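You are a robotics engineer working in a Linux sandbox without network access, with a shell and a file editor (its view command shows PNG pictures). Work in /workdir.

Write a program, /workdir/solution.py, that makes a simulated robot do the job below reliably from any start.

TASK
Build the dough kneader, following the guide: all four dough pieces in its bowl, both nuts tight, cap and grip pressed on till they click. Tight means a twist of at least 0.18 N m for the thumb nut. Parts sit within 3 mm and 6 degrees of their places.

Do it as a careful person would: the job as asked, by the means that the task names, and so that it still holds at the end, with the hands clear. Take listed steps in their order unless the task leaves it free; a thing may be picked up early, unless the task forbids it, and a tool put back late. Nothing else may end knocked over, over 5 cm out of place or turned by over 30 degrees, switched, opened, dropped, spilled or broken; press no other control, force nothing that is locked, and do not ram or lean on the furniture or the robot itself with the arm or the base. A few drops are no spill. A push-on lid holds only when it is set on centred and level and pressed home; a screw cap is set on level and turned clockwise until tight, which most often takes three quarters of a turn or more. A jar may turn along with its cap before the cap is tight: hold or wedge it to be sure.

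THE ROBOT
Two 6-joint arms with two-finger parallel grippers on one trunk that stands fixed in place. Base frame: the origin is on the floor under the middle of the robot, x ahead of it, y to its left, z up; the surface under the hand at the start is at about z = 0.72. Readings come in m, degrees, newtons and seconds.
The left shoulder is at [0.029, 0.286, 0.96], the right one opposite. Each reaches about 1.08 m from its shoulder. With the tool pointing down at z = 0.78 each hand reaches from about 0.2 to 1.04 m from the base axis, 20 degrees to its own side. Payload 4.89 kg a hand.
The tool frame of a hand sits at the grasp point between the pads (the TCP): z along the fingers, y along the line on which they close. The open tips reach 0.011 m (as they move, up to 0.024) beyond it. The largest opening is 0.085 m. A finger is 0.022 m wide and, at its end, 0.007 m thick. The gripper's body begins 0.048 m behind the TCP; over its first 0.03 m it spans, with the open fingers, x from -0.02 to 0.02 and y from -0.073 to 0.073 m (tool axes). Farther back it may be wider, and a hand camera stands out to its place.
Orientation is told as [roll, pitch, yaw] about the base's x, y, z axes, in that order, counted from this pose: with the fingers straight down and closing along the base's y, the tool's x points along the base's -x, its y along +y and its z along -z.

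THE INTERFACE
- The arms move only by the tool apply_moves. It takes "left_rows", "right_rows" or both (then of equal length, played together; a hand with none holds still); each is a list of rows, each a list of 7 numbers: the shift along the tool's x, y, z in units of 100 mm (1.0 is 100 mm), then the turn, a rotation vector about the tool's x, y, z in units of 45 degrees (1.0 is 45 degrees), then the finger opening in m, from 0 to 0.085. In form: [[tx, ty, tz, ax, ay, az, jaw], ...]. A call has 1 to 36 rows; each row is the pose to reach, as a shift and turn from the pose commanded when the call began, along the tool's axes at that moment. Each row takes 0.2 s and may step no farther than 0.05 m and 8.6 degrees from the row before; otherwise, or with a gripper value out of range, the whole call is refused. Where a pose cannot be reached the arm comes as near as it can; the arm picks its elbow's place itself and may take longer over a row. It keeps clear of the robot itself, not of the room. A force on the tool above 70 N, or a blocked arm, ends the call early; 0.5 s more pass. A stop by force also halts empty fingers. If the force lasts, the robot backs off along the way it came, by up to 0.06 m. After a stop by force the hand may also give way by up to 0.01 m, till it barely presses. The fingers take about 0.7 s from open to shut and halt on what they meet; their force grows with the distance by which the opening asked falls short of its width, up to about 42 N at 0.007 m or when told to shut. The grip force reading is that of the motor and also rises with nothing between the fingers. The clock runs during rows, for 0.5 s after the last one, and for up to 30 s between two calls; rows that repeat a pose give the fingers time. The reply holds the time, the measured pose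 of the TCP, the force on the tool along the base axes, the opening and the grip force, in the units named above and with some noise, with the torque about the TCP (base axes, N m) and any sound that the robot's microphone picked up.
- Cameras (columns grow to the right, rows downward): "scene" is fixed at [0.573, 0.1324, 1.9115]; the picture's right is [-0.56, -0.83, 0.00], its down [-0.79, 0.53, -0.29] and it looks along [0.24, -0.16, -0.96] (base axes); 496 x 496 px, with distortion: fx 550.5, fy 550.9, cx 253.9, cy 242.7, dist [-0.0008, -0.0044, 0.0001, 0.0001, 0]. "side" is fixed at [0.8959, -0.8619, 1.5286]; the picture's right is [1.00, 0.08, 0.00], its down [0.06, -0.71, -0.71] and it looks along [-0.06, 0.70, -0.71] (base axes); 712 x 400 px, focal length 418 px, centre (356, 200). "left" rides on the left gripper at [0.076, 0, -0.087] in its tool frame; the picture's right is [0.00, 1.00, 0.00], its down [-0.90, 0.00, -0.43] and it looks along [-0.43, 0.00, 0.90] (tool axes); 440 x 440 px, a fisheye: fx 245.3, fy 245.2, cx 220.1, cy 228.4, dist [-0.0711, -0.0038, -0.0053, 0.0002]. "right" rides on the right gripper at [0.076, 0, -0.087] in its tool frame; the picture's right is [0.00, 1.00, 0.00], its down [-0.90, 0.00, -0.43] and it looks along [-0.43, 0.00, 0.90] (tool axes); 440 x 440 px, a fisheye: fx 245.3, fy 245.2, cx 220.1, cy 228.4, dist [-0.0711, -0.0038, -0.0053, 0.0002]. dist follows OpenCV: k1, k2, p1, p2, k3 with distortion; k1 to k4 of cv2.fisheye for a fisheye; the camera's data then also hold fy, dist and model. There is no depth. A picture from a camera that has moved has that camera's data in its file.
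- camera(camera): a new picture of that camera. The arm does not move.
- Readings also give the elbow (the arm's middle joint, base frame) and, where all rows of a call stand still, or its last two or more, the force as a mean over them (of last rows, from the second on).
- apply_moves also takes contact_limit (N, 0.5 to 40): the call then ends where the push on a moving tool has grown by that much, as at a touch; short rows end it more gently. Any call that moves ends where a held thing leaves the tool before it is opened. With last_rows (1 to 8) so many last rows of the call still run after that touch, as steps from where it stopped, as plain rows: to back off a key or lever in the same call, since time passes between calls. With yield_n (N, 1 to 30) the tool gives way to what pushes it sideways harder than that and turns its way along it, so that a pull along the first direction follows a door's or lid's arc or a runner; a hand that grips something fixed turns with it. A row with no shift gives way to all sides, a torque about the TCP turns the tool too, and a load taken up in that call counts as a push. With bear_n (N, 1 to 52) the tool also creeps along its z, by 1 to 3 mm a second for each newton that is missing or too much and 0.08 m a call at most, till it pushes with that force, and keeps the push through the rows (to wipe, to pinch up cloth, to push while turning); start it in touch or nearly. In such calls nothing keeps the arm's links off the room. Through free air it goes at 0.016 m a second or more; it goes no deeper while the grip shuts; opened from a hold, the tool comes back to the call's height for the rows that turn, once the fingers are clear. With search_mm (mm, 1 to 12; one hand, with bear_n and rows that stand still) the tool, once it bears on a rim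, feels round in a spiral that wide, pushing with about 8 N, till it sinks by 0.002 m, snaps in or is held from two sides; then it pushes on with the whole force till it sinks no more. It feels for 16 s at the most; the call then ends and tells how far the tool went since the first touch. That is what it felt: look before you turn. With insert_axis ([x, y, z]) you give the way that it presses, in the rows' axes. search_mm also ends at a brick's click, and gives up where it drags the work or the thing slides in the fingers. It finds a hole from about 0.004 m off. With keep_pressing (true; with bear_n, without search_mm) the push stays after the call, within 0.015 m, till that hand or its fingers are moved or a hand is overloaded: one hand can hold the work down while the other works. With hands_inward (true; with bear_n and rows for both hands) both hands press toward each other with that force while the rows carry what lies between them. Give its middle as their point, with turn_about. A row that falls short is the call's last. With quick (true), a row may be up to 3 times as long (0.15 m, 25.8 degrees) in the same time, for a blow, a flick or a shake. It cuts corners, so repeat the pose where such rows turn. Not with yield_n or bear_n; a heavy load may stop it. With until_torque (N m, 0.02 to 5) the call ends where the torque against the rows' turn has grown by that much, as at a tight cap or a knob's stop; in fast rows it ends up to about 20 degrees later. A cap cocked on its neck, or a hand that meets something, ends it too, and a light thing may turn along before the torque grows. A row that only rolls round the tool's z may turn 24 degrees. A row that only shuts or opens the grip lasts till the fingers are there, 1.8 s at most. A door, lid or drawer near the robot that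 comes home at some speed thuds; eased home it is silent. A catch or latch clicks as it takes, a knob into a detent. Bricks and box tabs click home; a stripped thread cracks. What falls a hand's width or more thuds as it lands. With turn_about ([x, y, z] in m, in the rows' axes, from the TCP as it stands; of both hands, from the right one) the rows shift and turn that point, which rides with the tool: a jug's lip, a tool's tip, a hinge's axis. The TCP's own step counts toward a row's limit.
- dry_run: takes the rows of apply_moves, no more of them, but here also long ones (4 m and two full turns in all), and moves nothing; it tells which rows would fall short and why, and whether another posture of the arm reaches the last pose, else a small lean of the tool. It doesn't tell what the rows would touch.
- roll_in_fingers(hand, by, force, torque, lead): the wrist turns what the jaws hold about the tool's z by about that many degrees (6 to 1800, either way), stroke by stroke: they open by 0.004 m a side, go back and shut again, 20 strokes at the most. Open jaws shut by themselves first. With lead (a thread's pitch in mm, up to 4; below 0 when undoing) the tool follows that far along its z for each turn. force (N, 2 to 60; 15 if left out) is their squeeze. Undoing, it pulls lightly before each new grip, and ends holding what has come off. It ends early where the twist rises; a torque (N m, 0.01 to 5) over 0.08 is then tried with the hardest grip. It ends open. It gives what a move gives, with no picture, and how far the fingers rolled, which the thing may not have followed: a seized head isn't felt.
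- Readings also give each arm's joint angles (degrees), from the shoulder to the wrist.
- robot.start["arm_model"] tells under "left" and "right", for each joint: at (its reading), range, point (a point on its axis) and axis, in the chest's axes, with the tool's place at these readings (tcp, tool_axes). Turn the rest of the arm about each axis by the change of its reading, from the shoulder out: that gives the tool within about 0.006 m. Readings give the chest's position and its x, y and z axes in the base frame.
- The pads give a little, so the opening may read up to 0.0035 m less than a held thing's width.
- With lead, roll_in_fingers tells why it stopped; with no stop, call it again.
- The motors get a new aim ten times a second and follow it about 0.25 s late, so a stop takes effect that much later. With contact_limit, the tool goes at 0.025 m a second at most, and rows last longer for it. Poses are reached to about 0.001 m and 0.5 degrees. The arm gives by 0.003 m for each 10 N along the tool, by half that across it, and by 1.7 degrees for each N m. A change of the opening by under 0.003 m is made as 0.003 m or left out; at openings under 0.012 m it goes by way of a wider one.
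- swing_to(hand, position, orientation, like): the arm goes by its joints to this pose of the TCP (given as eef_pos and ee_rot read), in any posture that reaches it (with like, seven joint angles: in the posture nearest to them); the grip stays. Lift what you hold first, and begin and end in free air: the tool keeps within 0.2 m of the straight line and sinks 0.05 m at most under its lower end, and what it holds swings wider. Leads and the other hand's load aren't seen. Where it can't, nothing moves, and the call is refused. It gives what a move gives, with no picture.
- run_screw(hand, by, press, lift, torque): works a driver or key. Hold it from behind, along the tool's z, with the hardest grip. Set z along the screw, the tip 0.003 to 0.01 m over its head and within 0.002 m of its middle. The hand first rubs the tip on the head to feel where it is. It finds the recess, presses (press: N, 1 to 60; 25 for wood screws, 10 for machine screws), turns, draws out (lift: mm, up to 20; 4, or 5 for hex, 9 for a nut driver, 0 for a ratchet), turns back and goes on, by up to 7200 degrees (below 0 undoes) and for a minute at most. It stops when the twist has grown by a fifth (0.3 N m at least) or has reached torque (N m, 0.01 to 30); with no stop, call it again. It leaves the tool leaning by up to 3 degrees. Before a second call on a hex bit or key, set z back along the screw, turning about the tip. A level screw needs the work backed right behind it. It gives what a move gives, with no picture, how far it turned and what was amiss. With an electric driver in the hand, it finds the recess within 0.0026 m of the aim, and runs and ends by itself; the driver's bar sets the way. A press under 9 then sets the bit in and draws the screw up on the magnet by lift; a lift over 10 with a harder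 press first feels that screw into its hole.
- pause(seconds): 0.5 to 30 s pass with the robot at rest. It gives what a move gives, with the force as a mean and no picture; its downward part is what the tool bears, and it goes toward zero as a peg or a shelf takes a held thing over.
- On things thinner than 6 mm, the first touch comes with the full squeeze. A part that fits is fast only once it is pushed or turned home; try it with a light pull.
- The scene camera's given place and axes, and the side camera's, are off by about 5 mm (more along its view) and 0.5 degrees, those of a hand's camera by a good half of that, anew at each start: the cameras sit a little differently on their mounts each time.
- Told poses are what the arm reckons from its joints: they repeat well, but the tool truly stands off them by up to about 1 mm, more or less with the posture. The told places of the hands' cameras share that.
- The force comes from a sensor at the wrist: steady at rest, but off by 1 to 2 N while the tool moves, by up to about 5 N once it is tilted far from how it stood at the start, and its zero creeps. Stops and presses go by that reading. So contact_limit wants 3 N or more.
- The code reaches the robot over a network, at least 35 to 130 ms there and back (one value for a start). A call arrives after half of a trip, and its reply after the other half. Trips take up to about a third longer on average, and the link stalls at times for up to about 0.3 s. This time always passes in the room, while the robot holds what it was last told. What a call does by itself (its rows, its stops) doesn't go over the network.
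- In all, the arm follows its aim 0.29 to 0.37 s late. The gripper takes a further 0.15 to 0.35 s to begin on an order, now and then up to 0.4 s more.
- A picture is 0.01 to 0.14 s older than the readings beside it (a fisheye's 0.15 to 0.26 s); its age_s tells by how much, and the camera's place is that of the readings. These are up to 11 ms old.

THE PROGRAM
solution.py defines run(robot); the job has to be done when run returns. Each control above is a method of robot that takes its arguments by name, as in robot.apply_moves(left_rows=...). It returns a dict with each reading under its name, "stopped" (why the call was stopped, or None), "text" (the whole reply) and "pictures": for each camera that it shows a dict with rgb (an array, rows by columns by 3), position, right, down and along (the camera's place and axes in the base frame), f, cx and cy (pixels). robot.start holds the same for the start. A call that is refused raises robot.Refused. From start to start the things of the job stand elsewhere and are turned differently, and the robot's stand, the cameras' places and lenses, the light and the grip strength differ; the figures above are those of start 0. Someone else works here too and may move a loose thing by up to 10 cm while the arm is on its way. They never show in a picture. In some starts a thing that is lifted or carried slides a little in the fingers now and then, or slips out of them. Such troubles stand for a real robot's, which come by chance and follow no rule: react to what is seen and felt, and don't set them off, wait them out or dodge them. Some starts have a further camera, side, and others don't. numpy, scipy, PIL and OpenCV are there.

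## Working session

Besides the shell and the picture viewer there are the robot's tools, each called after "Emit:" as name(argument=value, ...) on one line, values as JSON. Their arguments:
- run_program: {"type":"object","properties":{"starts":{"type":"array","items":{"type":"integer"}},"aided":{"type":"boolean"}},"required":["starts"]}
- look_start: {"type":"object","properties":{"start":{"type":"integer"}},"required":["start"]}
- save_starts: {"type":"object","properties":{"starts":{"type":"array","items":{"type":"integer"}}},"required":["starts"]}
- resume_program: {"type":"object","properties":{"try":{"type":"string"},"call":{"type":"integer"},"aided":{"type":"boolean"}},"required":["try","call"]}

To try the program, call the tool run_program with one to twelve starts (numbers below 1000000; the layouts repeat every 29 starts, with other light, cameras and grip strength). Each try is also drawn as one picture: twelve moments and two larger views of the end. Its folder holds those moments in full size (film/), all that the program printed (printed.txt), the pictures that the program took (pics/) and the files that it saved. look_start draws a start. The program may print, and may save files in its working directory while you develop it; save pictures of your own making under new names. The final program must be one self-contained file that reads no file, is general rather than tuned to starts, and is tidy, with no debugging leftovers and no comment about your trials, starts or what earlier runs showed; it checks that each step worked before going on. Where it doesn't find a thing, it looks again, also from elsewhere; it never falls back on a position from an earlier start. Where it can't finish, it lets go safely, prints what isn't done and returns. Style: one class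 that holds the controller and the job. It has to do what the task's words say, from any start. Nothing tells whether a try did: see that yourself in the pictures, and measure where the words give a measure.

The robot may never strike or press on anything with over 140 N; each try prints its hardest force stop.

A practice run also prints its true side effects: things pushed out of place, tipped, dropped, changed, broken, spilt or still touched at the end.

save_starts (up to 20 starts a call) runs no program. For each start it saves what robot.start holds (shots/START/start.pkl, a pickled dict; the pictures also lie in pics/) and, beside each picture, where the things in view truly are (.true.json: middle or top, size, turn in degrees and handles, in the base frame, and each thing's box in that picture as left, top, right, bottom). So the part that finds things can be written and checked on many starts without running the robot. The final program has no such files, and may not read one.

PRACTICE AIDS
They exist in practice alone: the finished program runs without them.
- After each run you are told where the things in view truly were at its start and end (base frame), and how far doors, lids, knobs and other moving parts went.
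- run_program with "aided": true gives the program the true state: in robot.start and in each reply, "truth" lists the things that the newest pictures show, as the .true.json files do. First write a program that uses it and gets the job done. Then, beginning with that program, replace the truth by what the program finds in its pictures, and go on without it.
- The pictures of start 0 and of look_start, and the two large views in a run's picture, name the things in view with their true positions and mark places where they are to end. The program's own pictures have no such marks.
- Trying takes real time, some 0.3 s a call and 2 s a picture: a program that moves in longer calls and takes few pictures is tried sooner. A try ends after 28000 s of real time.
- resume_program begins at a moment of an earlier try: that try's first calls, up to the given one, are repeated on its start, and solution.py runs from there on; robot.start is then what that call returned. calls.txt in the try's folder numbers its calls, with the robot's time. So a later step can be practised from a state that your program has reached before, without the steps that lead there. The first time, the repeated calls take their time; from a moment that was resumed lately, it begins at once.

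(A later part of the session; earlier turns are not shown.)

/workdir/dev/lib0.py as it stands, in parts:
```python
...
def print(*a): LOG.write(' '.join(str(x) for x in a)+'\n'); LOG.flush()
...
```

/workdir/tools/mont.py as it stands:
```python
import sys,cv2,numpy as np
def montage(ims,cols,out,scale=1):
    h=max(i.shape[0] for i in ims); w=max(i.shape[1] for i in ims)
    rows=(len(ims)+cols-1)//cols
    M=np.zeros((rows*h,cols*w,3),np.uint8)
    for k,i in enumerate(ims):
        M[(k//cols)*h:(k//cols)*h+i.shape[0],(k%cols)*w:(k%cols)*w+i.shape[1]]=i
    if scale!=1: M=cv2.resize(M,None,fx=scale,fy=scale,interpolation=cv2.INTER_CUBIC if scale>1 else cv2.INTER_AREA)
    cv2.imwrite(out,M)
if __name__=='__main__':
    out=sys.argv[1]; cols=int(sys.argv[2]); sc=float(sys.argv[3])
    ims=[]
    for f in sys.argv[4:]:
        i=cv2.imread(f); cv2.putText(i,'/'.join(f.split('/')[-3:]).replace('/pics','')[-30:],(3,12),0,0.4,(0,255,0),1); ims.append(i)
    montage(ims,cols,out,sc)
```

Emit:
run_program(starts=[346,348,349,350,351,352,353,354,355,356,357,358])

```text
start 346: the program ran to its end; ended at 1864 s after 664 calls; force stops 0; side effects: none; picture: runs/053_start346/film.png
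truly, at the start (base frame, m): kneader base middle [0.822, -0.1, 0.798], turned -90.0 degrees; kneader bowl middle [0.882, 0.155, 0.769], turned -90.0 degrees; dough paddle middle [0.917, -0.325, 0.797], turned -90.0 degrees; dough piece middle [0.589, 0.291, 0.736], turned 146.0 degrees; dough piece middle [0.682, 0.207, 0.745], turned -18.0 degrees; dough piece middle [0.661, 0.119, 0.745], turned -127.0 degrees; dough piece middle [0.67, -0.034, 0.745], turned 111.0 degrees; cross bar middle [0.822, -0.39, 0.735], turned -90.0 degrees; brass bush middle [0.689, -0.436, 0.739], turned 72.0 degrees; crank arm middle [0.683, -0.316, 0.747], turned -45.0 degrees; thumb nut middle [0.973, -0.459, 0.738], turned 61.0 degrees; thumb nut middle [1.007, -0.531, 0.733], turned 78.0 degrees; red cap middle [0.74, -0.57, 0.727], turned -56.0 degrees; wooden grip middle [0.797, 0.29, 0.741], turned 81.0 degrees
truly, at the end (base frame, m): kneader base middle [0.822, -0.1, 0.798], turned -90.0 degrees; kneader bowl middle [0.821, -0.099, 0.789], turned -62.0 degrees; dough paddle middle [0.822, -0.101, 0.821], turned -90.0 degrees; dough piece middle [0.848, -0.079, 0.769], turned 41.0 degrees; dough piece middle [0.852, -0.127, 0.769], turned -122.0 degrees; dough piece middle [0.795, -0.072, 0.769], turned -178.0 degrees; dough piece middle [0.791, -0.126, 0.769], turned 138.0 degrees; cross bar middle [0.823, -0.101, 0.849], turned 90.0 degrees; brass bush middle [0.822, -0.101, 0.854], turned 90.0 degrees; crank arm middle [0.823, -0.132, 0.883], turned -89.0 degrees; thumb nut middle [0.822, 0.006, 0.864], turned 74.0 degrees; thumb nut middle [0.822, -0.206, 0.864], turned 54.0 degrees; red cap middle [0.822, -0.102, 0.889], turned -10.0 degrees; wooden grip middle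 [0.823, -0.163, 0.9], turned 179.0 degrees; napkin middle [0.611, 0.489, 0.72], its own corners [[0.478, 0.625, 0.721], [0.474, 0.365, 0.721], [0.737, 0.358, 0.721], [0.741, 0.618, 0.722]], 100% lying open; kitchen scale tare button middle [0.225, -0.689, 0.779], slid to -0.0 (shut 0.0, open 0.002)
truly, parts that move: kitchen scale tare button slides from 0 (shut) to 2 (open) mm: -0 at the start, -0 to -0 on the way, -0 at the end
The kneader is built.

start 348: the program ran to its end; ended at 1592 s after 571 calls; force stops 0; side effects: none; picture: runs/053_start348/film.png
truly, at the start (base frame, m): kneader base middle [0.747, -0.055, 0.796], turned -19.0 degrees; kneader bowl middle [0.969, 0.199, 0.769], turned -100.0 degrees; dough paddle middle [1.017, -0.275, 0.797], turned -90.0 degrees; dough piece middle [0.739, 0.224, 0.739], turned 81.0 degrees; dough piece middle [0.761, 0.337, 0.745], turned 176.0 degrees; dough piece middle [0.822, 0.196, 0.745], turned 50.0 degrees; dough piece middle [0.83, 0.124, 0.745], turned 120.0 degrees; cross bar middle [0.922, -0.34, 0.735], turned -90.0 degrees; brass bush middle [0.731, -0.482, 0.73], turned -12.0 degrees; crank arm middle [0.843, -0.263, 0.747], turned -120.0 degrees; thumb nut middle [1.061, -0.375, 0.738], turned 101.0 degrees; thumb nut middle [1.067, -0.483, 0.738], turned 68.0 degrees; red cap middle [0.817, -0.387, 0.736], turned -35.0 degrees; wooden grip middle [0.88, 0.381, 0.741], turned 93.0 degrees
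truly, at the end (base frame, m): kneader base middle [0.745, -0.055, 0.795], turned -19.0 degrees; kneader bowl middle [0.746, -0.055, 0.786], turned -166.0 degrees; dough paddle middle [0.744, -0.055, 0.818], turned -19.0 degrees; dough piece middle [0.719, -0.074, 0.765], turned 106.0 degrees; dough piece middle [0.775, -0.035, 0.768], turned -155.0 degrees; dough piece middle [0.728, -0.018, 0.766], turned -30.0 degrees; dough piece middle [0.762, -0.091, 0.767], turned 84.0 degrees; cross bar middle [0.741, -0.054, 0.846], turned -18.0 degrees; brass bush middle [0.742, -0.054, 0.852], turned 72.0 degrees; crank arm middle [0.77, -0.064, 0.882], turned -19.0 degrees; thumb nut middle [0.842, -0.089, 0.866], turned 106.0 degrees; thumb nut middle [0.641, -0.021, 0.856], turned 84.0 degrees; red cap middle [0.741, -0.055, 0.886], turned -25.0 degrees; wooden grip middle [0.798, -0.074, 0.901], turned 172.0 degrees; kitchen scale tare button middle [0.325, -0.639, 0.779], slid to -0.0 (shut 0.0, open 0.002); kitchen scale middle [0.38, -0.725, 0.769], turned 180.0 degrees
truly, parts that move: kitchen scale tare button slides from 0 (shut) to 2 (open) mm: -0 at the start, -0 to -0 on the way, -0 at the end
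The kneader is built.

start 349: the program ran to its end; ended at 1600 s after 537 calls; force stops 0; side effects: none; picture: runs/053_start349/film.png
truly, at the start (base frame, m): kneader base middle [0.546, -0.546, 0.798], turned -135.0 degrees; kneader bowl middle [0.769, -0.408, 0.769], turned -135.0 degrees; dough paddle middle [0.454, -0.772, 0.797], turned -135.0 degrees; dough piece middle [0.694, -0.143, 0.74], turned -46.0 degrees; dough piece middle [0.764, -0.233, 0.745], turned -144.0 degrees; dough piece middle [0.623, -0.268, 0.745], turned -54.0 degrees; dough piece middle [0.493, -0.312, 0.737], turned 5.0 degrees; cross bar middle [0.341, -0.751, 0.735], turned -135.0 degrees; brass bush middle [0.109, -0.751, 0.734], turned -60.0 degrees; crank arm middle [0.35, -0.666, 0.747], turned 38.0 degrees; thumb nut middle [0.489, -0.832, 0.738], turned -62.0 degrees; thumb nut middle [0.351, -0.956, 0.738], turned -103.0 degrees; red cap middle [0.12, -0.845, 0.727], turned -68.0 degrees; wooden grip middle [0.832, -0.216, 0.741], turned 153.0 degrees; grey work board middle [0.546, -0.546, 0.724], turned -135.0 degrees; napkin middle [0.813, 0.019, 0.72], its own corners [[0.815, 0.21, 0.721], [0.628, 0.029, 0.721], [0.809, -0.162, 0.721], [0.996, 0.019, 0.722]], 100% lying open
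truly, at the end (base frame, m): kneader base middle [0.546, -0.546, 0.798], turned -135.0 degrees; kneader bowl middle [0.545, -0.545, 0.789], turned -149.0 degrees; dough paddle middle [0.545, -0.546, 0.821], turned -136.0 degrees; dough piece middle [0.508, -0.55, 0.769], turned -54.0 degrees; dough piece middle [0.547, -0.586, 0.769], turned 122.0 degrees; dough piece middle [0.585, -0.546, 0.769], turned -48.0 degrees; dough piece middle [0.542, -0.502, 0.77], turned -83.0 degrees; cross bar middle [0.546, -0.546, 0.849], turned 45.0 degrees; brass bush middle [0.545, -0.546, 0.854], turned 62.0 degrees; crank arm middle [0.523, -0.568, 0.883], turned -135.0 degrees; thumb nut middle [0.621, -0.471, 0.864], turned -48.0 degrees; thumb nut middle [0.471, -0.621, 0.864], turned -96.0 degrees; red cap middle [0.544, -0.547, 0.889], turned 3.0 degrees; wooden grip middle [0.501, -0.59, 0.9], turned 121.0 degrees; grey work board middle [0.546, -0.546, 0.724], turned -135.0 degrees; kneader guide middle [0.732, -0.732, 0.853], turned -135.0 degrees
The kneader is built.

start 350: the program ran to its end; ended at 1679 s after 603 calls; force stops 0; side effects: none; picture: runs/053_start350/film.png
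truly, at the start (base frame, m): kneader base middle [0.761, -0.18, 0.798], turned 14.0 degrees; kneader bowl middle [0.882, 0.105, 0.769], turned -90.0 degrees; dough paddle middle [0.917, -0.375, 0.797], turned -90.0 degrees; dough piece middle [0.699, 0.191, 0.745], turned -48.0 degrees; dough piece middle [0.611, 0.173, 0.736], turned -19.0 degrees; dough piece middle [0.644, 0.071, 0.74], turned 79.0 degrees; dough piece middle [0.75, -0.008, 0.745], turned -105.0 degrees; cross bar middle [0.822, -0.44, 0.735], turned -90.0 degrees; brass bush middle [0.581, -0.445, 0.73], turned -115.0 degrees; crank arm middle [0.63, -0.355, 0.743], turned -54.0 degrees; thumb nut middle [0.915, -0.538, 0.738], turned 130.0 degrees; thumb nut middle [1.011, -0.407, 0.733], turned 83.0 degrees; red cap middle [0.716, -0.579, 0.736], turned 33.0 degrees; wooden grip middle [0.874, 0.276, 0.741], turned -41.0 degrees
truly, at the end (base frame, m): kneader base middle [0.761, -0.18, 0.798], turned 14.0 degrees; kneader bowl middle [0.761, -0.18, 0.789], turned -90.0 degrees; dough paddle middle [0.761, -0.181, 0.821], turned 13.0 degrees; dough piece middle [0.793, -0.206, 0.769], turned -152.0 degrees; dough piece middle [0.725, -0.161, 0.769], turned -35.0 degrees; dough piece middle [0.785, -0.152, 0.769], turned -1.0 degrees; dough piece middle [0.737, -0.214, 0.769], turned -66.0 degrees; cross bar middle [0.76, -0.181, 0.849], turned 14.0 degrees; brass bush middle [0.761, -0.181, 0.854], turned -92.0 degrees; crank arm middle [0.791, -0.174, 0.883], turned 13.0 degrees; thumb nut middle [0.864, -0.155, 0.864], turned 151.0 degrees; thumb nut middle [0.658, -0.205, 0.864], turned 26.0 degrees; red cap middle [0.762, -0.181, 0.889], turned 77.0 degrees; wooden grip middle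 [0.822, -0.168, 0.901], turned 5.0 degrees; napkin middle [0.612, 0.438, 0.72], its own corners [[0.478, 0.575, 0.721], [0.474, 0.315, 0.721], [0.737, 0.307, 0.721], [0.741, 0.567, 0.722]], 100% lying open; kitchen scale tare button middle [0.225, -0.739, 0.779], slid to -0.0 (shut 0.0, open 0.002)
truly, parts that move: kitchen scale tare button slides from 0 (shut) to 2 (open) mm: -0 at the start, -0 to -0 on the way, -0 at the end
The kneader is built.

start 351: the program ran to its end; ended at 1641 s after 584 calls; force stops 0; side effects: none; picture: runs/053_start351/film.png
truly, at the start (base frame, m): kneader base middle [0.822, -0.1, 0.798], turned -90.0 degrees; kneader bowl middle [0.882, 0.155, 0.769], turned -90.0 degrees; dough paddle middle [0.917, -0.325, 0.797], turned -90.0 degrees; dough piece middle [0.728, 0.242, 0.745], turned 50.0 degrees; dough piece middle [0.659, 0.319, 0.745], turned -37.0 degrees; dough piece middle [0.699, 0.142, 0.745], turned 27.0 degrees; dough piece middle [0.61, -0.044, 0.736], turned 161.0 degrees; cross bar middle [0.79, -0.457, 0.735], turned 101.0 degrees; brass bush middle [0.686, -0.515, 0.739], turned -157.0 degrees; crank arm middle [0.687, -0.227, 0.747], turned 125.0 degrees; thumb nut middle [0.984, -0.401, 0.738], turned -169.0 degrees; thumb nut middle [0.962, -0.536, 0.738], turned 15.0 degrees; red cap middle [0.604, -0.583, 0.727], turned -98.0 degrees; wooden grip middle [0.806, 0.304, 0.741], turned 91.0 degrees
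truly, at the end (base frame, m): kneader base middle [0.822, -0.1, 0.798], turned -90.0 degrees; kneader bowl middle [0.822, -0.099, 0.789], turned -59.0 degrees; dough paddle middle [0.822, -0.099, 0.821], turned -89.0 degrees; dough piece middle [0.794, -0.069, 0.769], turned -11.0 degrees; dough piece middle [0.798, -0.124, 0.769], turned -8.0 degrees; dough piece middle [0.845, -0.072, 0.769], turned 100.0 degrees; dough piece middle [0.851, -0.12, 0.769], turned 102.0 degrees; cross bar middle [0.822, -0.099, 0.849], turned -90.0 degrees; brass bush middle [0.822, -0.099, 0.854], turned -145.0 degrees; crank arm middle [0.823, -0.13, 0.883], turned -89.0 degrees; thumb nut middle [0.822, 0.006, 0.864], turned -152.0 degrees; thumb nut middle [0.822, -0.206, 0.864], turned 21.0 degrees; red cap middle [0.822, -0.1, 0.889], turned -21.0 degrees; wooden grip middle [0.824, -0.161, 0.901], turned 178.0 degrees; napkin middle [0.612, 0.488, 0.72], its own corners [[0.478, 0.625, 0.721], [0.474, 0.365, 0.721], [0.737, 0.357, 0.721], [0.741, 0.617, 0.722]], 100% lying open; kitchen scale tare button middle [0.225, -0.689, 0.779], slid to -0.0 (shut 0.0, open 0.002)
truly, parts that move: kitchen scale tare button slides from 0 (shut) to 2 (open) mm: -0 at the start, -0 to -0 on the way, -0 at the end
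Setback: the dough seems to have moved.
The kneader is built.

start 352: the program ran to its end; ended at 1806 s after 660 calls; force stops 0; side effects: none; picture: runs/053_start352/film.png
truly, at the start (base frame, m): kneader base middle [0.753, -0.104, 0.798], turned 92.0 degrees; kneader bowl middle [0.882, 0.155, 0.769], turned -90.0 degrees; dough paddle middle [0.917, -0.325, 0.797], turned -90.0 degrees; dough piece middle [0.644, 0.245, 0.74], turned 154.0 degrees; dough piece middle [0.645, 0.318, 0.74], turned -86.0 degrees; dough piece middle [0.704, 0.144, 0.745], turned 171.0 degrees; dough piece middle [0.69, 0.075, 0.745], turned -69.0 degrees; cross bar middle [0.822, -0.39, 0.735], turned -90.0 degrees; brass bush middle [0.682, -0.395, 0.739], turned 96.0 degrees; crank arm middle [0.728, -0.288, 0.747], turned 163.0 degrees; thumb nut middle [1.014, -0.388, 0.733], turned -83.0 degrees; thumb nut middle [0.976, -0.513, 0.738], turned 85.0 degrees; red cap middle [0.586, -0.5, 0.727], turned 174.0 degrees; wooden grip middle [0.834, 0.264, 0.741], turned -96.0 degrees; napkin middle [0.611, 0.489, 0.72], its own corners [[0.478, 0.625, 0.721], [0.474, 0.365, 0.721], [0.737, 0.358, 0.721], [0.741, 0.618, 0.722]], 100% lying open
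truly, at the end (base frame, m): kneader base middle [0.753, -0.104, 0.798], turned 92.0 degrees; kneader bowl middle [0.753, -0.103, 0.789], turned -118.0 degrees; dough paddle middle [0.754, -0.104, 0.821], turned -87.0 degrees; dough piece middle [0.78, -0.071, 0.769], turned -159.0 degrees; dough piece middle [0.729, -0.079, 0.769], turned -123.0 degrees; dough piece middle [0.781, -0.133, 0.769], turned 91.0 degrees; dough piece middle [0.727, -0.131, 0.769], turned -6.0 degrees; cross bar middle [0.754, -0.104, 0.849], turned 92.0 degrees; brass bush middle [0.754, -0.104, 0.854], turned 126.0 degrees; crank arm middle [0.757, -0.134, 0.883], turned -86.0 degrees; thumb nut middle [0.749, 0.002, 0.864], turned -112.0 degrees; thumb nut middle [0.757, -0.21, 0.864], turned 84.0 degrees; red cap middle [0.754, -0.105, 0.889], turned -139.0 degrees; wooden grip middle [0.759, -0.165, 0.901], turned 117.0 degrees; napkin middle [0.611, 0.489, 0.72], its own corners [[0.478, 0.625, 0.721], [0.474, 0.365, 0.721], [0.737, 0.358, 0.721], [0.741, 0.618, 0.722]], 100% lying open; kitchen scale tare button middle [0.225, -0.689, 0.779], slid to -0.0 (shut 0.0, open 0.002)
truly, parts that move: kitchen scale tare button slides from 0 (shut) to 2 (open) mm: -0 at the start, -0 to -0 on the way, -0 at the end
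Setback: the grip slipped out of the fingers.
The kneader is built.

start 353: the program ran to its end; ended at 2362 s after 902 calls; force stops 0; side effects: none; picture: runs/053_start353/film.png
truly, at the start (base frame, m): kneader base middle [0.815, -0.122, 0.798], turned -176.0 degrees; kneader bowl middle [0.882, 0.105, 0.769], turned -90.0 degrees; dough paddle middle [0.917, -0.375, 0.797], turned -90.0 degrees; dough piece middle [0.771, 0.234, 0.745], turned -63.0 degrees; dough piece middle [0.645, 0.261, 0.74], turned -67.0 degrees; dough piece middle [0.724, 0.078, 0.745], turned -101.0 degrees; dough piece middle [0.597, -0.07, 0.736], turned 37.0 degrees; cross bar middle [0.822, -0.44, 0.735], turned -90.0 degrees; brass bush middle [0.637, -0.464, 0.734], turned 25.0 degrees; crank arm middle [0.669, -0.292, 0.747], turned 44.0 degrees; thumb nut middle [0.989, -0.595, 0.733], turned 50.0 degrees; thumb nut middle [0.918, -0.606, 0.733], turned 173.0 degrees; red cap middle [0.733, -0.512, 0.736], turned -110.0 degrees; wooden grip middle [0.906, 0.23, 0.741], turned -8.0 degrees; grey work board middle [0.822, -0.15, 0.724], turned -90.0 degrees
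truly, at the end (base frame, m): kneader base middle [0.775, -0.119, 0.798], turned -175.0 degrees; kneader bowl middle [0.776, -0.118, 0.789], turned -113.0 degrees; dough paddle middle [0.777, -0.118, 0.821], turned 4.0 degrees; dough piece middle [0.748, -0.146, 0.769], turned 9.0 degrees; dough piece middle [0.749, -0.097, 0.769], turned -101.0 degrees; dough piece middle [0.803, -0.086, 0.769], turned -30.0 degrees; dough piece middle [0.809, -0.14, 0.769], turned -16.0 degrees; cross bar middle [0.776, -0.118, 0.849], turned 5.0 degrees; brass bush middle [0.777, -0.118, 0.854], turned 97.0 degrees; crank arm middle [0.807, -0.115, 0.883], turned 5.0 degrees; thumb nut middle [0.669, -0.127, 0.864], turned 73.0 degrees; thumb nut middle [0.881, -0.111, 0.864], turned -159.0 degrees; red cap middle [0.778, -0.118, 0.889], turned -77.0 degrees; wooden grip middle [0.838, -0.113, 0.901], turned 38.0 degrees; napkin middle [0.611, 0.439, 0.72], its own corners [[0.478, 0.575, 0.721], [0.474, 0.315, 0.721], [0.737, 0.308, 0.721], [0.741, 0.568, 0.722]], 100% lying open; kitchen scale tare button middle [0.225, -0.739, 0.779], slid to -0.0 (shut 0.0, open 0.002)
truly, parts that move: kitchen scale tare button slides from 0 (shut) to 2 (open) mm: -0 at the start, -0 to -0 on the way, -0 at the end
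Setback: the dough slipped out of the fingers.
Setback: the nut slipped out of the fingers.
Setback: the grip slipped out of the fingers.
Setback: the grip slipped out of the fingers.
The kneader is built.

start 354: the program ran to its end; ended at 1567 s after 532 calls; force stops 0; side effects: none; picture: runs/053_start354/film.png
truly, at the start (base frame, m): kneader base middle [0.772, -0.1, 0.798], turned -90.0 degrees; kneader bowl middle [0.832, 0.155, 0.769], turned -90.0 degrees; dough paddle middle [0.867, -0.325, 0.797], turned -90.0 degrees; dough piece middle [0.704, 0.288, 0.745], turned -52.0 degrees; dough piece middle [0.546, 0.312, 0.736], turned -91.0 degrees; dough piece middle [0.591, 0.137, 0.74], turned 5.0 degrees; dough piece middle [0.648, -0.114, 0.745], turned 7.0 degrees; cross bar middle [0.776, -0.377, 0.735], turned -74.0 degrees; brass bush middle [0.632, -0.43, 0.739], turned -177.0 degrees; crank arm middle [0.646, -0.221, 0.747], turned -89.0 degrees; thumb nut middle [0.935, -0.431, 0.738], turned 82.0 degrees; thumb nut middle [0.886, -0.534, 0.738], turned -83.0 degrees; red cap middle [0.647, -0.38, 0.736], turned -175.0 degrees; wooden grip middle [0.81, 0.315, 0.741], turned 28.0 degrees
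truly, at the end (base frame, m): kneader base middle [0.772, -0.1, 0.798], turned -90.0 degrees; kneader bowl middle [0.772, -0.1, 0.789], turned -120.0 degrees; dough paddle middle [0.773, -0.101, 0.821], turned -89.0 degrees; dough piece middle [0.746, -0.13, 0.769], turned -7.0 degrees; dough piece middle [0.798, -0.071, 0.769], turned -47.0 degrees; dough piece middle [0.744, -0.083, 0.769], turned -54.0 degrees; dough piece middle [0.801, -0.13, 0.769], turned -53.0 degrees; cross bar middle [0.773, -0.1, 0.849], turned 90.0 degrees; brass bush middle [0.773, -0.101, 0.854], turned -161.0 degrees; crank arm middle [0.774, -0.131, 0.883], turned -89.0 degrees; thumb nut middle [0.772, 0.006, 0.864], turned 102.0 degrees; thumb nut middle [0.772, -0.206, 0.864], turned -79.0 degrees; red cap middle [0.773, -0.101, 0.889], turned -146.0 degrees; wooden grip middle [0.774, -0.163, 0.901], turned -63.0 degrees; napkin middle [0.561, 0.489, 0.72], its own corners [[0.428, 0.625, 0.721], [0.424, 0.365, 0.721], [0.687, 0.358, 0.721], [0.691, 0.618, 0.722]], 100% lying open; kitchen scale tare button middle [0.175, -0.689, 0.779], slid to -0.0 (shut 0.0, open 0.002)
truly, parts that move: kitchen scale tare button slides from 0 (shut) to 2 (open) mm: -0 at the start, -0 to -0 on the way, -0 at the end
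The kneader is built.

start 355: the program ran to its end; ended at 1743 s after 626 calls; force stops 0; side effects: none; picture: runs/053_start355/film.png
truly, at the start (base frame, m): kneader base middle [0.801, -0.165, 0.798], turned -6.0 degrees; kneader bowl middle [0.882, 0.105, 0.769], turned -90.0 degrees; dough paddle middle [0.917, -0.375, 0.797], turned -90.0 degrees; dough piece middle [0.568, 0.146, 0.736], turned 8.0 degrees; dough piece middle [0.639, 0.253, 0.739], turned -133.0 degrees; dough piece middle [0.644, 0.103, 0.74], turned 112.0 degrees; dough piece middle [0.598, 0.001, 0.736], turned -172.0 degrees; cross bar middle [0.791, -0.503, 0.735], turned -96.0 degrees; brass bush middle [0.67, -0.637, 0.73], turned -1.0 degrees; crank arm middle [0.61, -0.357, 0.738], turned 87.0 degrees; thumb nut middle [1.005, -0.478, 0.729], turned 76.0 degrees; thumb nut middle [0.93, -0.58, 0.738], turned -13.0 degrees; red cap middle [0.708, -0.643, 0.727], turned 137.0 degrees; wooden grip middle [0.85, 0.271, 0.741], turned -157.0 degrees
truly, at the end (base frame, m): kneader base middle [0.801, -0.165, 0.798], turned -5.0 degrees; kneader bowl middle [0.801, -0.164, 0.789], turned -86.0 degrees; dough paddle middle [0.801, -0.165, 0.821], turned -5.0 degrees; dough piece middle [0.823, -0.14, 0.769], turned -81.0 degrees; dough piece middle [0.783, -0.136, 0.769], turned -177.0 degrees; dough piece middle [0.774, -0.186, 0.769], turned 153.0 degrees; dough piece middle [0.826, -0.196, 0.769], turned 110.0 degrees; cross bar middle [0.8, -0.166, 0.849], turned -5.0 degrees; brass bush middle [0.801, -0.165, 0.854], turned -42.0 degrees; crank arm middle [0.832, -0.168, 0.883], turned -5.0 degrees; thumb nut middle [0.906, -0.175, 0.864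], turned 74.0 degrees; thumb nut middle [0.695, -0.156, 0.864], turned 8.0 degrees; red cap middle [0.802, -0.165, 0.889], turned -123.0 degrees; wooden grip middle [0.863, -0.171, 0.901], turned 165.0 degrees; napkin middle [0.611, 0.439, 0.72], its own corners [[0.478, 0.575, 0.721], [0.474, 0.315, 0.721], [0.737, 0.308, 0.721], [0.741, 0.568, 0.722]], 100% lying open; kitchen scale tare button middle [0.225, -0.739, 0.779], slid to -0.0 (shut 0.0, open 0.002)
truly, parts that move: kitchen scale tare button slides from 0 (shut) to 2 (open) mm: -0 at the start, -0 to -0 on the way, -0 at the end
The kneader is built.

start 356: the program ran to its end; ended at 1778 s after 616 calls; force stops 1, the hardest at 89 N; side effects: none; picture: runs/053_start356/film.png
truly, at the start (base frame, m): kneader base middle [0.822, -0.1, 0.798], turned -90.0 degrees; kneader bowl middle [0.882, 0.155, 0.769], turned -90.0 degrees; dough paddle middle [0.917, -0.325, 0.797], turned -90.0 degrees; dough piece middle [0.597, 0.275, 0.736], turned -139.0 degrees; dough piece middle [0.751, 0.294, 0.745], turned -134.0 degrees; dough piece middle [0.629, 0.099, 0.736], turned 88.0 degrees; dough piece middle [0.698, -0.245, 0.745], turned 98.0 degrees; cross bar middle [0.805, -0.466, 0.735], turned -104.0 degrees; brass bush middle [0.713, -0.538, 0.739], turned -2.0 degrees; crank arm middle [0.615, -0.189, 0.738], turned -97.0 degrees; thumb nut middle [0.97, -0.455, 0.738], turned 6.0 degrees; thumb nut middle [0.983, -0.346, 0.738], turned -150.0 degrees; red cap middle [0.585, -0.577, 0.727], turned 81.0 degrees; wooden grip middle [0.902, 0.306, 0.741], turned -104.0 degrees
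truly, at the end (base frame, m): kneader base middle [0.822, -0.1, 0.798], turned -90.0 degrees; kneader bowl middle [0.821, -0.101, 0.789], turned -61.0 degrees; dough paddle middle [0.822, -0.101, 0.821], turned -90.0 degrees; dough piece middle [0.848, -0.075, 0.769], turned 119.0 degrees; dough piece middle [0.799, -0.129, 0.769], turned -106.0 degrees; dough piece middle [0.792, -0.073, 0.769], turned 68.0 degrees; dough piece middle [0.852, -0.127, 0.769], turned 67.0 degrees; cross bar middle [0.823, -0.099, 0.849], turned -90.0 degrees; brass bush middle [0.822, -0.1, 0.854], turned 44.0 degrees; crank arm middle [0.823, -0.131, 0.883], turned -90.0 degrees; thumb nut middle [0.822, -0.206, 0.864], turned 8.0 degrees; thumb nut middle [0.822, 0.006, 0.864], turned -159.0 degrees; red cap middle [0.822, -0.101, 0.889], turned 157.0 degrees; wooden grip middle [0.823, -0.162, 0.901], turned 166.0 degrees; napkin middle [0.611, 0.489, 0.72], its own corners [[0.478, 0.625, 0.721], [0.474, 0.365, 0.721], [0.737, 0.358, 0.721], [0.741, 0.618, 0.722]], 100% lying open; kitchen scale tare button middle [0.225, -0.689, 0.779], slid to -0.0 (shut 0.0, open 0.002)
truly, parts that move: kitchen scale tare button slides from 0 (shut) to 2 (open) mm: -0 at the start, -0 to -0 on the way, -0 at the end
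Setback: the crank slipped out of the fingers.
The kneader is built.

start 357: the program ran to its end; ended at 2481 s after 933 calls; force stops 0; side effects: none; picture: runs/053_start357/film.png
truly, at the start (base frame, m): kneader base middle [0.872, -0.05, 0.798], turned -90.0 degrees; kneader bowl middle [0.917, 0.212, 0.769], turned 99.0 degrees; dough paddle middle [0.967, -0.275, 0.797], turned -90.0 degrees; dough piece middle [0.694, 0.214, 0.74], turned -42.0 degrees; dough piece middle [0.695, 0.339, 0.74], turned 15.0 degrees; dough piece middle [0.779, 0.179, 0.745], turned 57.0 degrees; dough piece middle [0.695, -0.015, 0.74], turned -121.0 degrees; cross bar middle [0.872, -0.34, 0.735], turned -90.0 degrees; brass bush middle [0.708, -0.536, 0.73], turned 82.0 degrees; crank arm middle [0.754, -0.173, 0.747], turned -97.0 degrees; thumb nut middle [1.016, -0.431, 0.738], turned -89.0 degrees; thumb nut middle [1.01, -0.484, 0.738], turned -67.0 degrees; red cap middle [0.728, -0.411, 0.736], turned 133.0 degrees; wooden grip middle [0.933, 0.436, 0.732], turned -126.0 degrees
truly, at the end (base frame, m): kneader base middle [0.839, -0.06, 0.798], turned -75.0 degrees; kneader bowl middle [0.84, -0.06, 0.789], turned 83.0 degrees; dough paddle middle [0.84, -0.061, 0.821], turned -74.0 degrees; dough piece middle [0.81, -0.044, 0.769], turned -70.0 degrees; dough piece middle [0.86, -0.033, 0.769], turned -104.0 degrees; dough piece middle [0.873, -0.084, 0.769], turned -17.0 degrees; dough piece middle [0.819, -0.096, 0.769], turned -98.0 degrees; cross bar middle [0.839, -0.061, 0.849], turned 105.0 degrees; brass bush middle [0.84, -0.061, 0.854], turned 170.0 degrees; crank arm middle [0.849, -0.09, 0.883], turned -73.0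 degrees; thumb nut middle [0.811, 0.042, 0.864], turned -50.0 degrees; thumb nut middle [0.867, -0.162, 0.864], turned -98.0 degrees; red cap middle [0.84, -0.061, 0.889], turned 163.0 degrees; wooden grip middle [0.858, -0.12, 0.901], turned 179.0 degrees; kitchen scale tare button middle [0.275, -0.639, 0.779], slid to -0.0 (shut 0.0, open 0.002); kitchen scale middle [0.33, -0.725, 0.769], turned 180.0 degrees
truly, parts that move: kitchen scale tare button slides from 0 (shut) to 2 (open) mm: -0 at the start, -0 to -0 on the way, -0 at the end
Setback: the crank slipped out of the fingers.
Setback: the nut has tumbled in the fingers.
Setback: the grip slipped out of the fingers.
Setback: the grip slipped out of the fingers.
The kneader is built.

start 358: the program ran to its end; ended at 1799 s after 620 calls; force stops 0; side effects: none; picture: runs/053_start358/film.png
truly, at the start (base frame, m): kneader base middle [0.546, -0.546, 0.798], turned -135.0 degrees; kneader bowl middle [0.769, -0.408, 0.769], turned -135.0 degrees; dough paddle middle [0.454, -0.772, 0.797], turned -135.0 degrees; dough piece middle [0.606, -0.158, 0.736], turned 151.0 degrees; dough piece middle [0.676, -0.264, 0.745], turned -92.0 degrees; dough piece middle [0.552, -0.22, 0.736], turned -48.0 degrees; dough piece middle [0.532, -0.308, 0.74], turned 83.0 degrees; cross bar middle [0.341, -0.751, 0.735], turned -135.0 degrees; brass bush middle [0.235, -0.653, 0.739], turned -72.0 degrees; crank arm middle [0.35, -0.491, 0.744], turned 66.0 degrees; thumb nut middle [0.387, -0.878, 0.738], turned -35.0 degrees; thumb nut middle [0.332, -0.954, 0.738], turned -55.0 degrees; red cap middle [0.154, -0.752, 0.736], turned -94.0 degrees; wooden grip middle [0.876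, -0.298, 0.741], turned -132.0 degrees; orange t-shirt middle [0.14, -0.982, 0.752], its own corners (two of the hem, then the upper outer ends) [[0.08, -0.929, 0.721], [0.137, -0.974, 0.721], [0.105, -1.086, 0.721], [0.155, -0.889, 0.721]], the middle of its top edge [0.183, -1.057, 0.725], 21% lying open
truly, at the end (base frame, m): kneader base middle [0.545, -0.546, 0.798], turned -135.0 degrees; kneader bowl middle [0.545, -0.545, 0.789], turned -150.0 degrees; dough paddle middle [0.544, -0.547, 0.821], turned -135.0 degrees; dough piece middle [0.543, -0.511, 0.769], turned 67.0 degrees; dough piece middle [0.548, -0.585, 0.769], turned -169.0 degrees; dough piece middle [0.506, -0.546, 0.769], turned -46.0 degrees; dough piece middle [0.585, -0.554, 0.769], turned 68.0 degrees; cross bar middle [0.544, -0.546, 0.849], turned 45.0 degrees; brass bush middle [0.543, -0.547, 0.854], turned -45.0 degrees; crank arm middle [0.521, -0.569, 0.883], turned -135.0 degrees; thumb nut middle [0.62, -0.471, 0.864], turned -6.0 degrees; thumb nut middle [0.47, -0.621, 0.864], turned -45.0 degrees; red cap middle [0.542, -0.548, 0.889], turned -17.0 degrees; wooden grip middle [0.499, -0.592, 0.9], turned 123.0 degrees; grey work board middle [0.546, -0.546, 0.724], turned -135.0 degrees; kneader guide middle [0.732, -0.732, 0.853], turned -135.0 degrees
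Setback: the crank slipped out of the fingers.
Setback: the crank slipped out of the fingers.
The kneader is built.
```

```bash
cd /workdir && cmp solution.py dev/solution_053.py && echo same && cat runs/053_start356/printed.txt && grep -v -E "^[0-9]+ [0-9.]+ s (apply_moves|camera|pause)$" runs/053_start356/calls.txt | head -20; ls runs/053_start356/film; cat tools/pic.py; cat /tmp/camlist.py
```

```text
same
Setback: the crank slipped out of the fingers.
The kneader is built.
368 891.3 s roll_in_fingers
369 946.5 s roll_in_fingers
370 1002.3 s roll_in_fingers
371 1015.0 s roll_in_fingers
410 1164.0 s roll_in_fingers
411 1220.8 s roll_in_fingers
412 1276.3 s roll_in_fingers
413 1289.3 s roll_in_fingers
00_0s.png
01_37s.png
02_93s.png
03_170s.png
04_237s.png
05_380s.png
06_534s.png
07_833s.png
08_1002s.png
09_1276s.png
10_1584s.png
11_1778s.png
import sys,glob,cv2
sys.path.insert(0,'/workdir/tools')
from mont import montage
def picfile(run,call):
    calls=[int(l.split()[0]) for l in open(f'/workdir/runs/{run}/calls.txt') if l.split()[-1]=='camera']
    files=sorted((f for f in glob.glob(f'/workdir/runs/{run}/pics/*.png') if not f.split('/')[-1].startswith('000')),key=lambda f:int(f.split('/')[-1].split('_')[0]))
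    calls=calls[-len(files):]
    k=max(i for i,c in enumerate(calls) if c<=call)
    return files[k],calls[k]
if __name__=='__main__':
    ims=[]
    for a in sys.argv[3:]:
        run,cs=a.split(':')
        for c in cs.split(','):
            f,c=picfile(run,int(c)); i=cv2.imread(f); cv2.putText(i,f'{run} #{c}',(3,14),0,0.5,(0,255,0),1); ims.append(i)
    montage(ims,int(sys.argv[1]),'/workdir/v/a.png',float(sys.argv[2]))
import glob,json,sys
run,t0,t1=sys.argv[1],float(sys.argv[2]),float(sys.argv[3])
calls=[l.split() for l in open(f'/workdir/runs/{run}/calls.txt')]
cams=[c for c in calls if c[-1]=='camera']
files=sorted((f for f in glob.glob(f'/workdir/runs/{run}/pics/*.json') if not f.split('/')[-1].startswith('000')),key=lambda f:int(f.split('/')[-1].split('_')[0]))
for c,f in zip(cams[-len(files):],files):
    if t0<float(c[1])<t1:
        p=json.load(open(f)); print(c[0],c[1],f.split('_')[-1][:-5],[round(x,2) for x in p['position']],[round(x,2) for x in p['along']])
```

View /workdir/runs/053_start356/film.png

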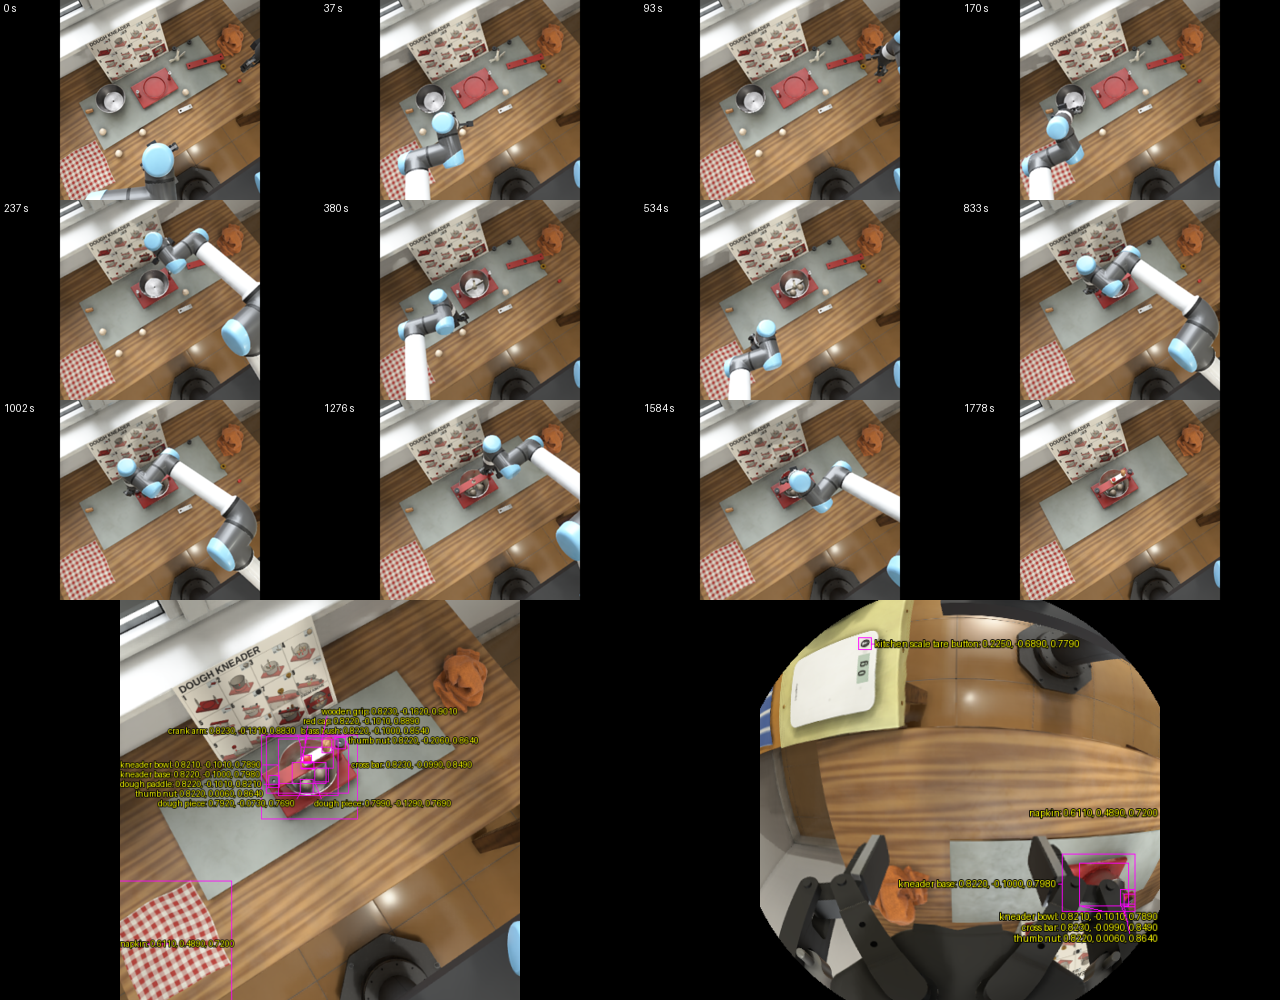

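```bash
cd /workdir && python /tmp/camlist.py 053_start356 1290 1780; sed -n 440,545p runs/053_start356/calls.txt | awk '{printf "%s:%s:%s ", $1,$2,substr($4,1,3)} END{print ""}'
```

```text
417 1296.5 right [0.76, -0.31, 0.99] [0.39, 0.67, -0.63]
419 1300.4 right [0.72, -0.15, 0.99] [0.67, -0.39, -0.63]
421 1304.3 right [0.88, -0.1, 0.99] [-0.38, -0.68, -0.63]
423 1309.7 right [0.84, -0.54, 0.87] [-0.78, 0.0, -0.63]
425 1313.4 right [0.71, -0.41, 0.87] [0.0, -0.77, -0.63]
427 1317.3 right [0.59, -0.54, 0.87] [0.78, -0.0, -0.63]
429 1324.0 right [0.64, -0.5, 0.89] [0.38, -0.21, -0.9]
436 1337.8 right [0.75, -0.12, 1.03] [0.41, 0.11, -0.91]
443 1355.7 right [0.79, -0.22, 0.98] [0.21, 0.75, -0.63]
445 1359.5 right [0.7, -0.07, 0.98] [0.75, -0.19, -0.64]
447 1363.7 right [0.87, -0.03, 1.01] [-0.29, -0.51, -0.81]
449 1368.6 right [0.74, -0.12, 0.88] [-0.67, -0.39, -0.63]
451 1372.4 right [0.54, -0.07, 0.88] [0.39, -0.67, -0.63]
453 1376.5 right [0.49, -0.26, 0.88] [0.67, 0.39, -0.63]
455 1386.3 right [0.61, -0.24, 0.87] [0.05, 0.42, -0.9]
463 1402.8 right [0.64, -0.17, 1.02] [-0.25, -0.25, -0.93]
465 1406.5 right [0.59, -0.17, 1.02] [0.26, -0.25, -0.93]
467 1410.3 right [0.59, -0.21, 1.02] [0.25, 0.25, -0.93]
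469 1414.0 right [0.64, -0.21, 1.02] [-0.25, 0.25, -0.93]
471 1426.0 right [0.72, -0.29, 0.88] [-0.55, 0.55, -0.63]
473 1429.7 right [0.51, -0.3, 0.88] [0.55, 0.55, -0.63]
475 1433.8 right [0.51, -0.09, 0.88] [0.55, -0.55, -0.63]
477 1440.3 right [0.61, -0.2, 0.89] [0.03, 0.18, -0.98]
484 1453.8 right [0.82, -0.15, 1.04] [-0.02, 0.18, -0.98]
493 1472.3 right [0.92, -0.13, 1.06] [-0.58, -0.0, -0.81]
495 1476.4 right [0.79, -0.27, 1.03] [0.19, 0.75, -0.63]
497 1480.3 right [0.68, -0.09, 1.03] [0.75, -0.2, -0.63]
499 1486.6 right [0.55, -0.61, 0.89] [0.25, 0.25, -0.93]
502 1493.0 right [0.58, -0.46, 0.85] [0.0, -0.78, -0.63]
504 1497.3 right [0.73, -0.54, 0.88] [-0.75, -0.2, -0.63]
506 1504.0 right [0.54, -0.51, 0.91] [0.22, -0.37, -0.9]
514 1522.4 right [0.75, -0.12, 1.02] [0.41, 0.1, -0.91]
523 1541.5 right [0.79, -0.22, 1.01] [0.2, 0.75, -0.63]
525 1545.5 right [0.71, -0.07, 1.01] [0.75, -0.2, -0.63]
527 1549.6 right [0.86, -0.03, 1.04] [-0.29, -0.51, -0.81]
538 1579.8 right [0.79, -0.22, 1.01] [0.2, 0.75, -0.63]
540 1583.7 right [0.7, -0.07, 1.01] [0.75, -0.2, -0.63]
542 1587.8 right [0.86, -0.03, 1.04] [-0.29, -0.51, -0.81]
546 1601.1 left [0.95, 0.38, 0.9] [-0.29, -0.51, -0.81]
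548 1605.2 left [0.78, 0.34, 0.87] [0.75, -0.2, -0.63]
550 1609.1 left [0.87, 0.18, 0.87] [0.2, 0.75, -0.63]
552 1614.6 left [0.92, 0.33, 0.96] [-0.07, -0.25, -0.97]
560 1636.3 left [0.47, 0.01, 0.78] [0.82, -0.48, -0.32]
568 1655.4 right [0.45, -0.06, 0.87] [0.78, -0.0, -0.63]
570 1659.3 right [0.58, -0.19, 0.87] [-0.0, 0.78, -0.63]
572 1663.0 right [0.71, -0.06, 0.87] [-0.78, 0.0, -0.63]
574 1669.5 right [0.52, -0.1, 0.9] [0.37, 0.2, -0.91]
581 1683.3 right [0.75, -0.18, 1.05] [0.41, 0.1, -0.91]
588 1698.4 right [0.73, -0.07, 1.03] [0.55, -0.55, -0.63]
590 1702.3 right [0.73, -0.25, 1.03] [0.55, 0.55, -0.63]
592 1706.2 right [0.91, -0.26, 1.03] [-0.55, 0.55, -0.63]
611 1762.9 right [0.73, -0.07, 1.03] [0.55, -0.55, -0.63]
613 1766.8 right [0.73, -0.26, 1.03] [0.55, 0.54, -0.64]
615 1770.7 right [0.91, -0.26, 1.03] [-0.55, 0.55, -0.63]
440:1350.4:app 441:1351.9:app 442:1355.6:app 443:1355.7:cam 444:1359.5:app 445:1359.5:cam 446:1363.6:app 447:1363.7:cam 448:1368.5:app 449:1368.6:cam 450:1372.2:app 451:1372.4:cam 452:1376.4:app 453:1376.5:cam 454:1386.2:app 455:1386.3:cam 456:1388.1:app 457:1390.0:app 458:1391.6:app 459:1393.5:app 460:1395.0:app 461:1399.9:app 462:1402.7:app 463:1402.8:cam 464:1406.5:app 465:1406.5:cam 466:1410.2:app 467:1410.3:cam 468:1413.9:app 469:1414.0:cam 470:1425.9:app 471:1426.0:cam 472:1429.6:app 473:1429.7:cam 474:1433.7:app 475:1433.8:cam 476:1440.2:app 477:1440.3:cam 478:1442.3:app 479:1444.3:app 480:1445.6:app 481:1447.5:app 482:1449.3:app 483:1453.7:app 484:1453.8:cam 485:1455.2:app 486:1456.9:app 487:1461.7:app 488:1463.1:app 489:1464.2:app 490:1466.2:app 491:1467.9:app 492:1472.2:app 493:1472.3:cam 494:1476.3:app 495:1476.4:cam 496:1480.2:app 497:1480.3:cam 498:1486.5:app 499:1486.6:cam 500:1491.4:app 501:1492.9:app 502:1493.0:cam 503:1497.2:app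 504:1497.3:cam 505:1504.0:app 506:1504.0:cam 507:1507.6:app 508:1509.6:app 509:1511.1:app 510:1513.2:app 511:1515.0:app 512:1519.8:app 513:1522.3:app 514:1522.4:cam 515:1523.7:app 516:1525.5:app 517:1528.2:app 518:1531.4:app 519:1533.7:app 520:1536.3:app 521:1538.0:app 522:1541.5:app 523:1541.5:cam 524:1545.3:app 525:1545.5:cam 526:1549.5:app 527:1549.6:cam 528:1556.8:app 529:1558.0:app 530:1560.4:app 531:1562.8:app 532:1565.9:app 533:1569.1:app 534:1572.2:app 535:1574.5:app 536:1576.7:app 537:1579.7:app 538:1579.8:cam 539:1583.6:app 540:1583.7:cam 541:1587.7:app 542:1587.8:cam 543:1595.1:app 544:1596.6:app 545:1601.0:app 
```

```bash
cd /workdir && python tools/pic.py 4 0.9 053_start356:455,463,471,477,484,493,514,523 && cat > solution.py <<'E'
def run(robot):
    print(robot.start["text"])
E
```

```text
(no output)
```

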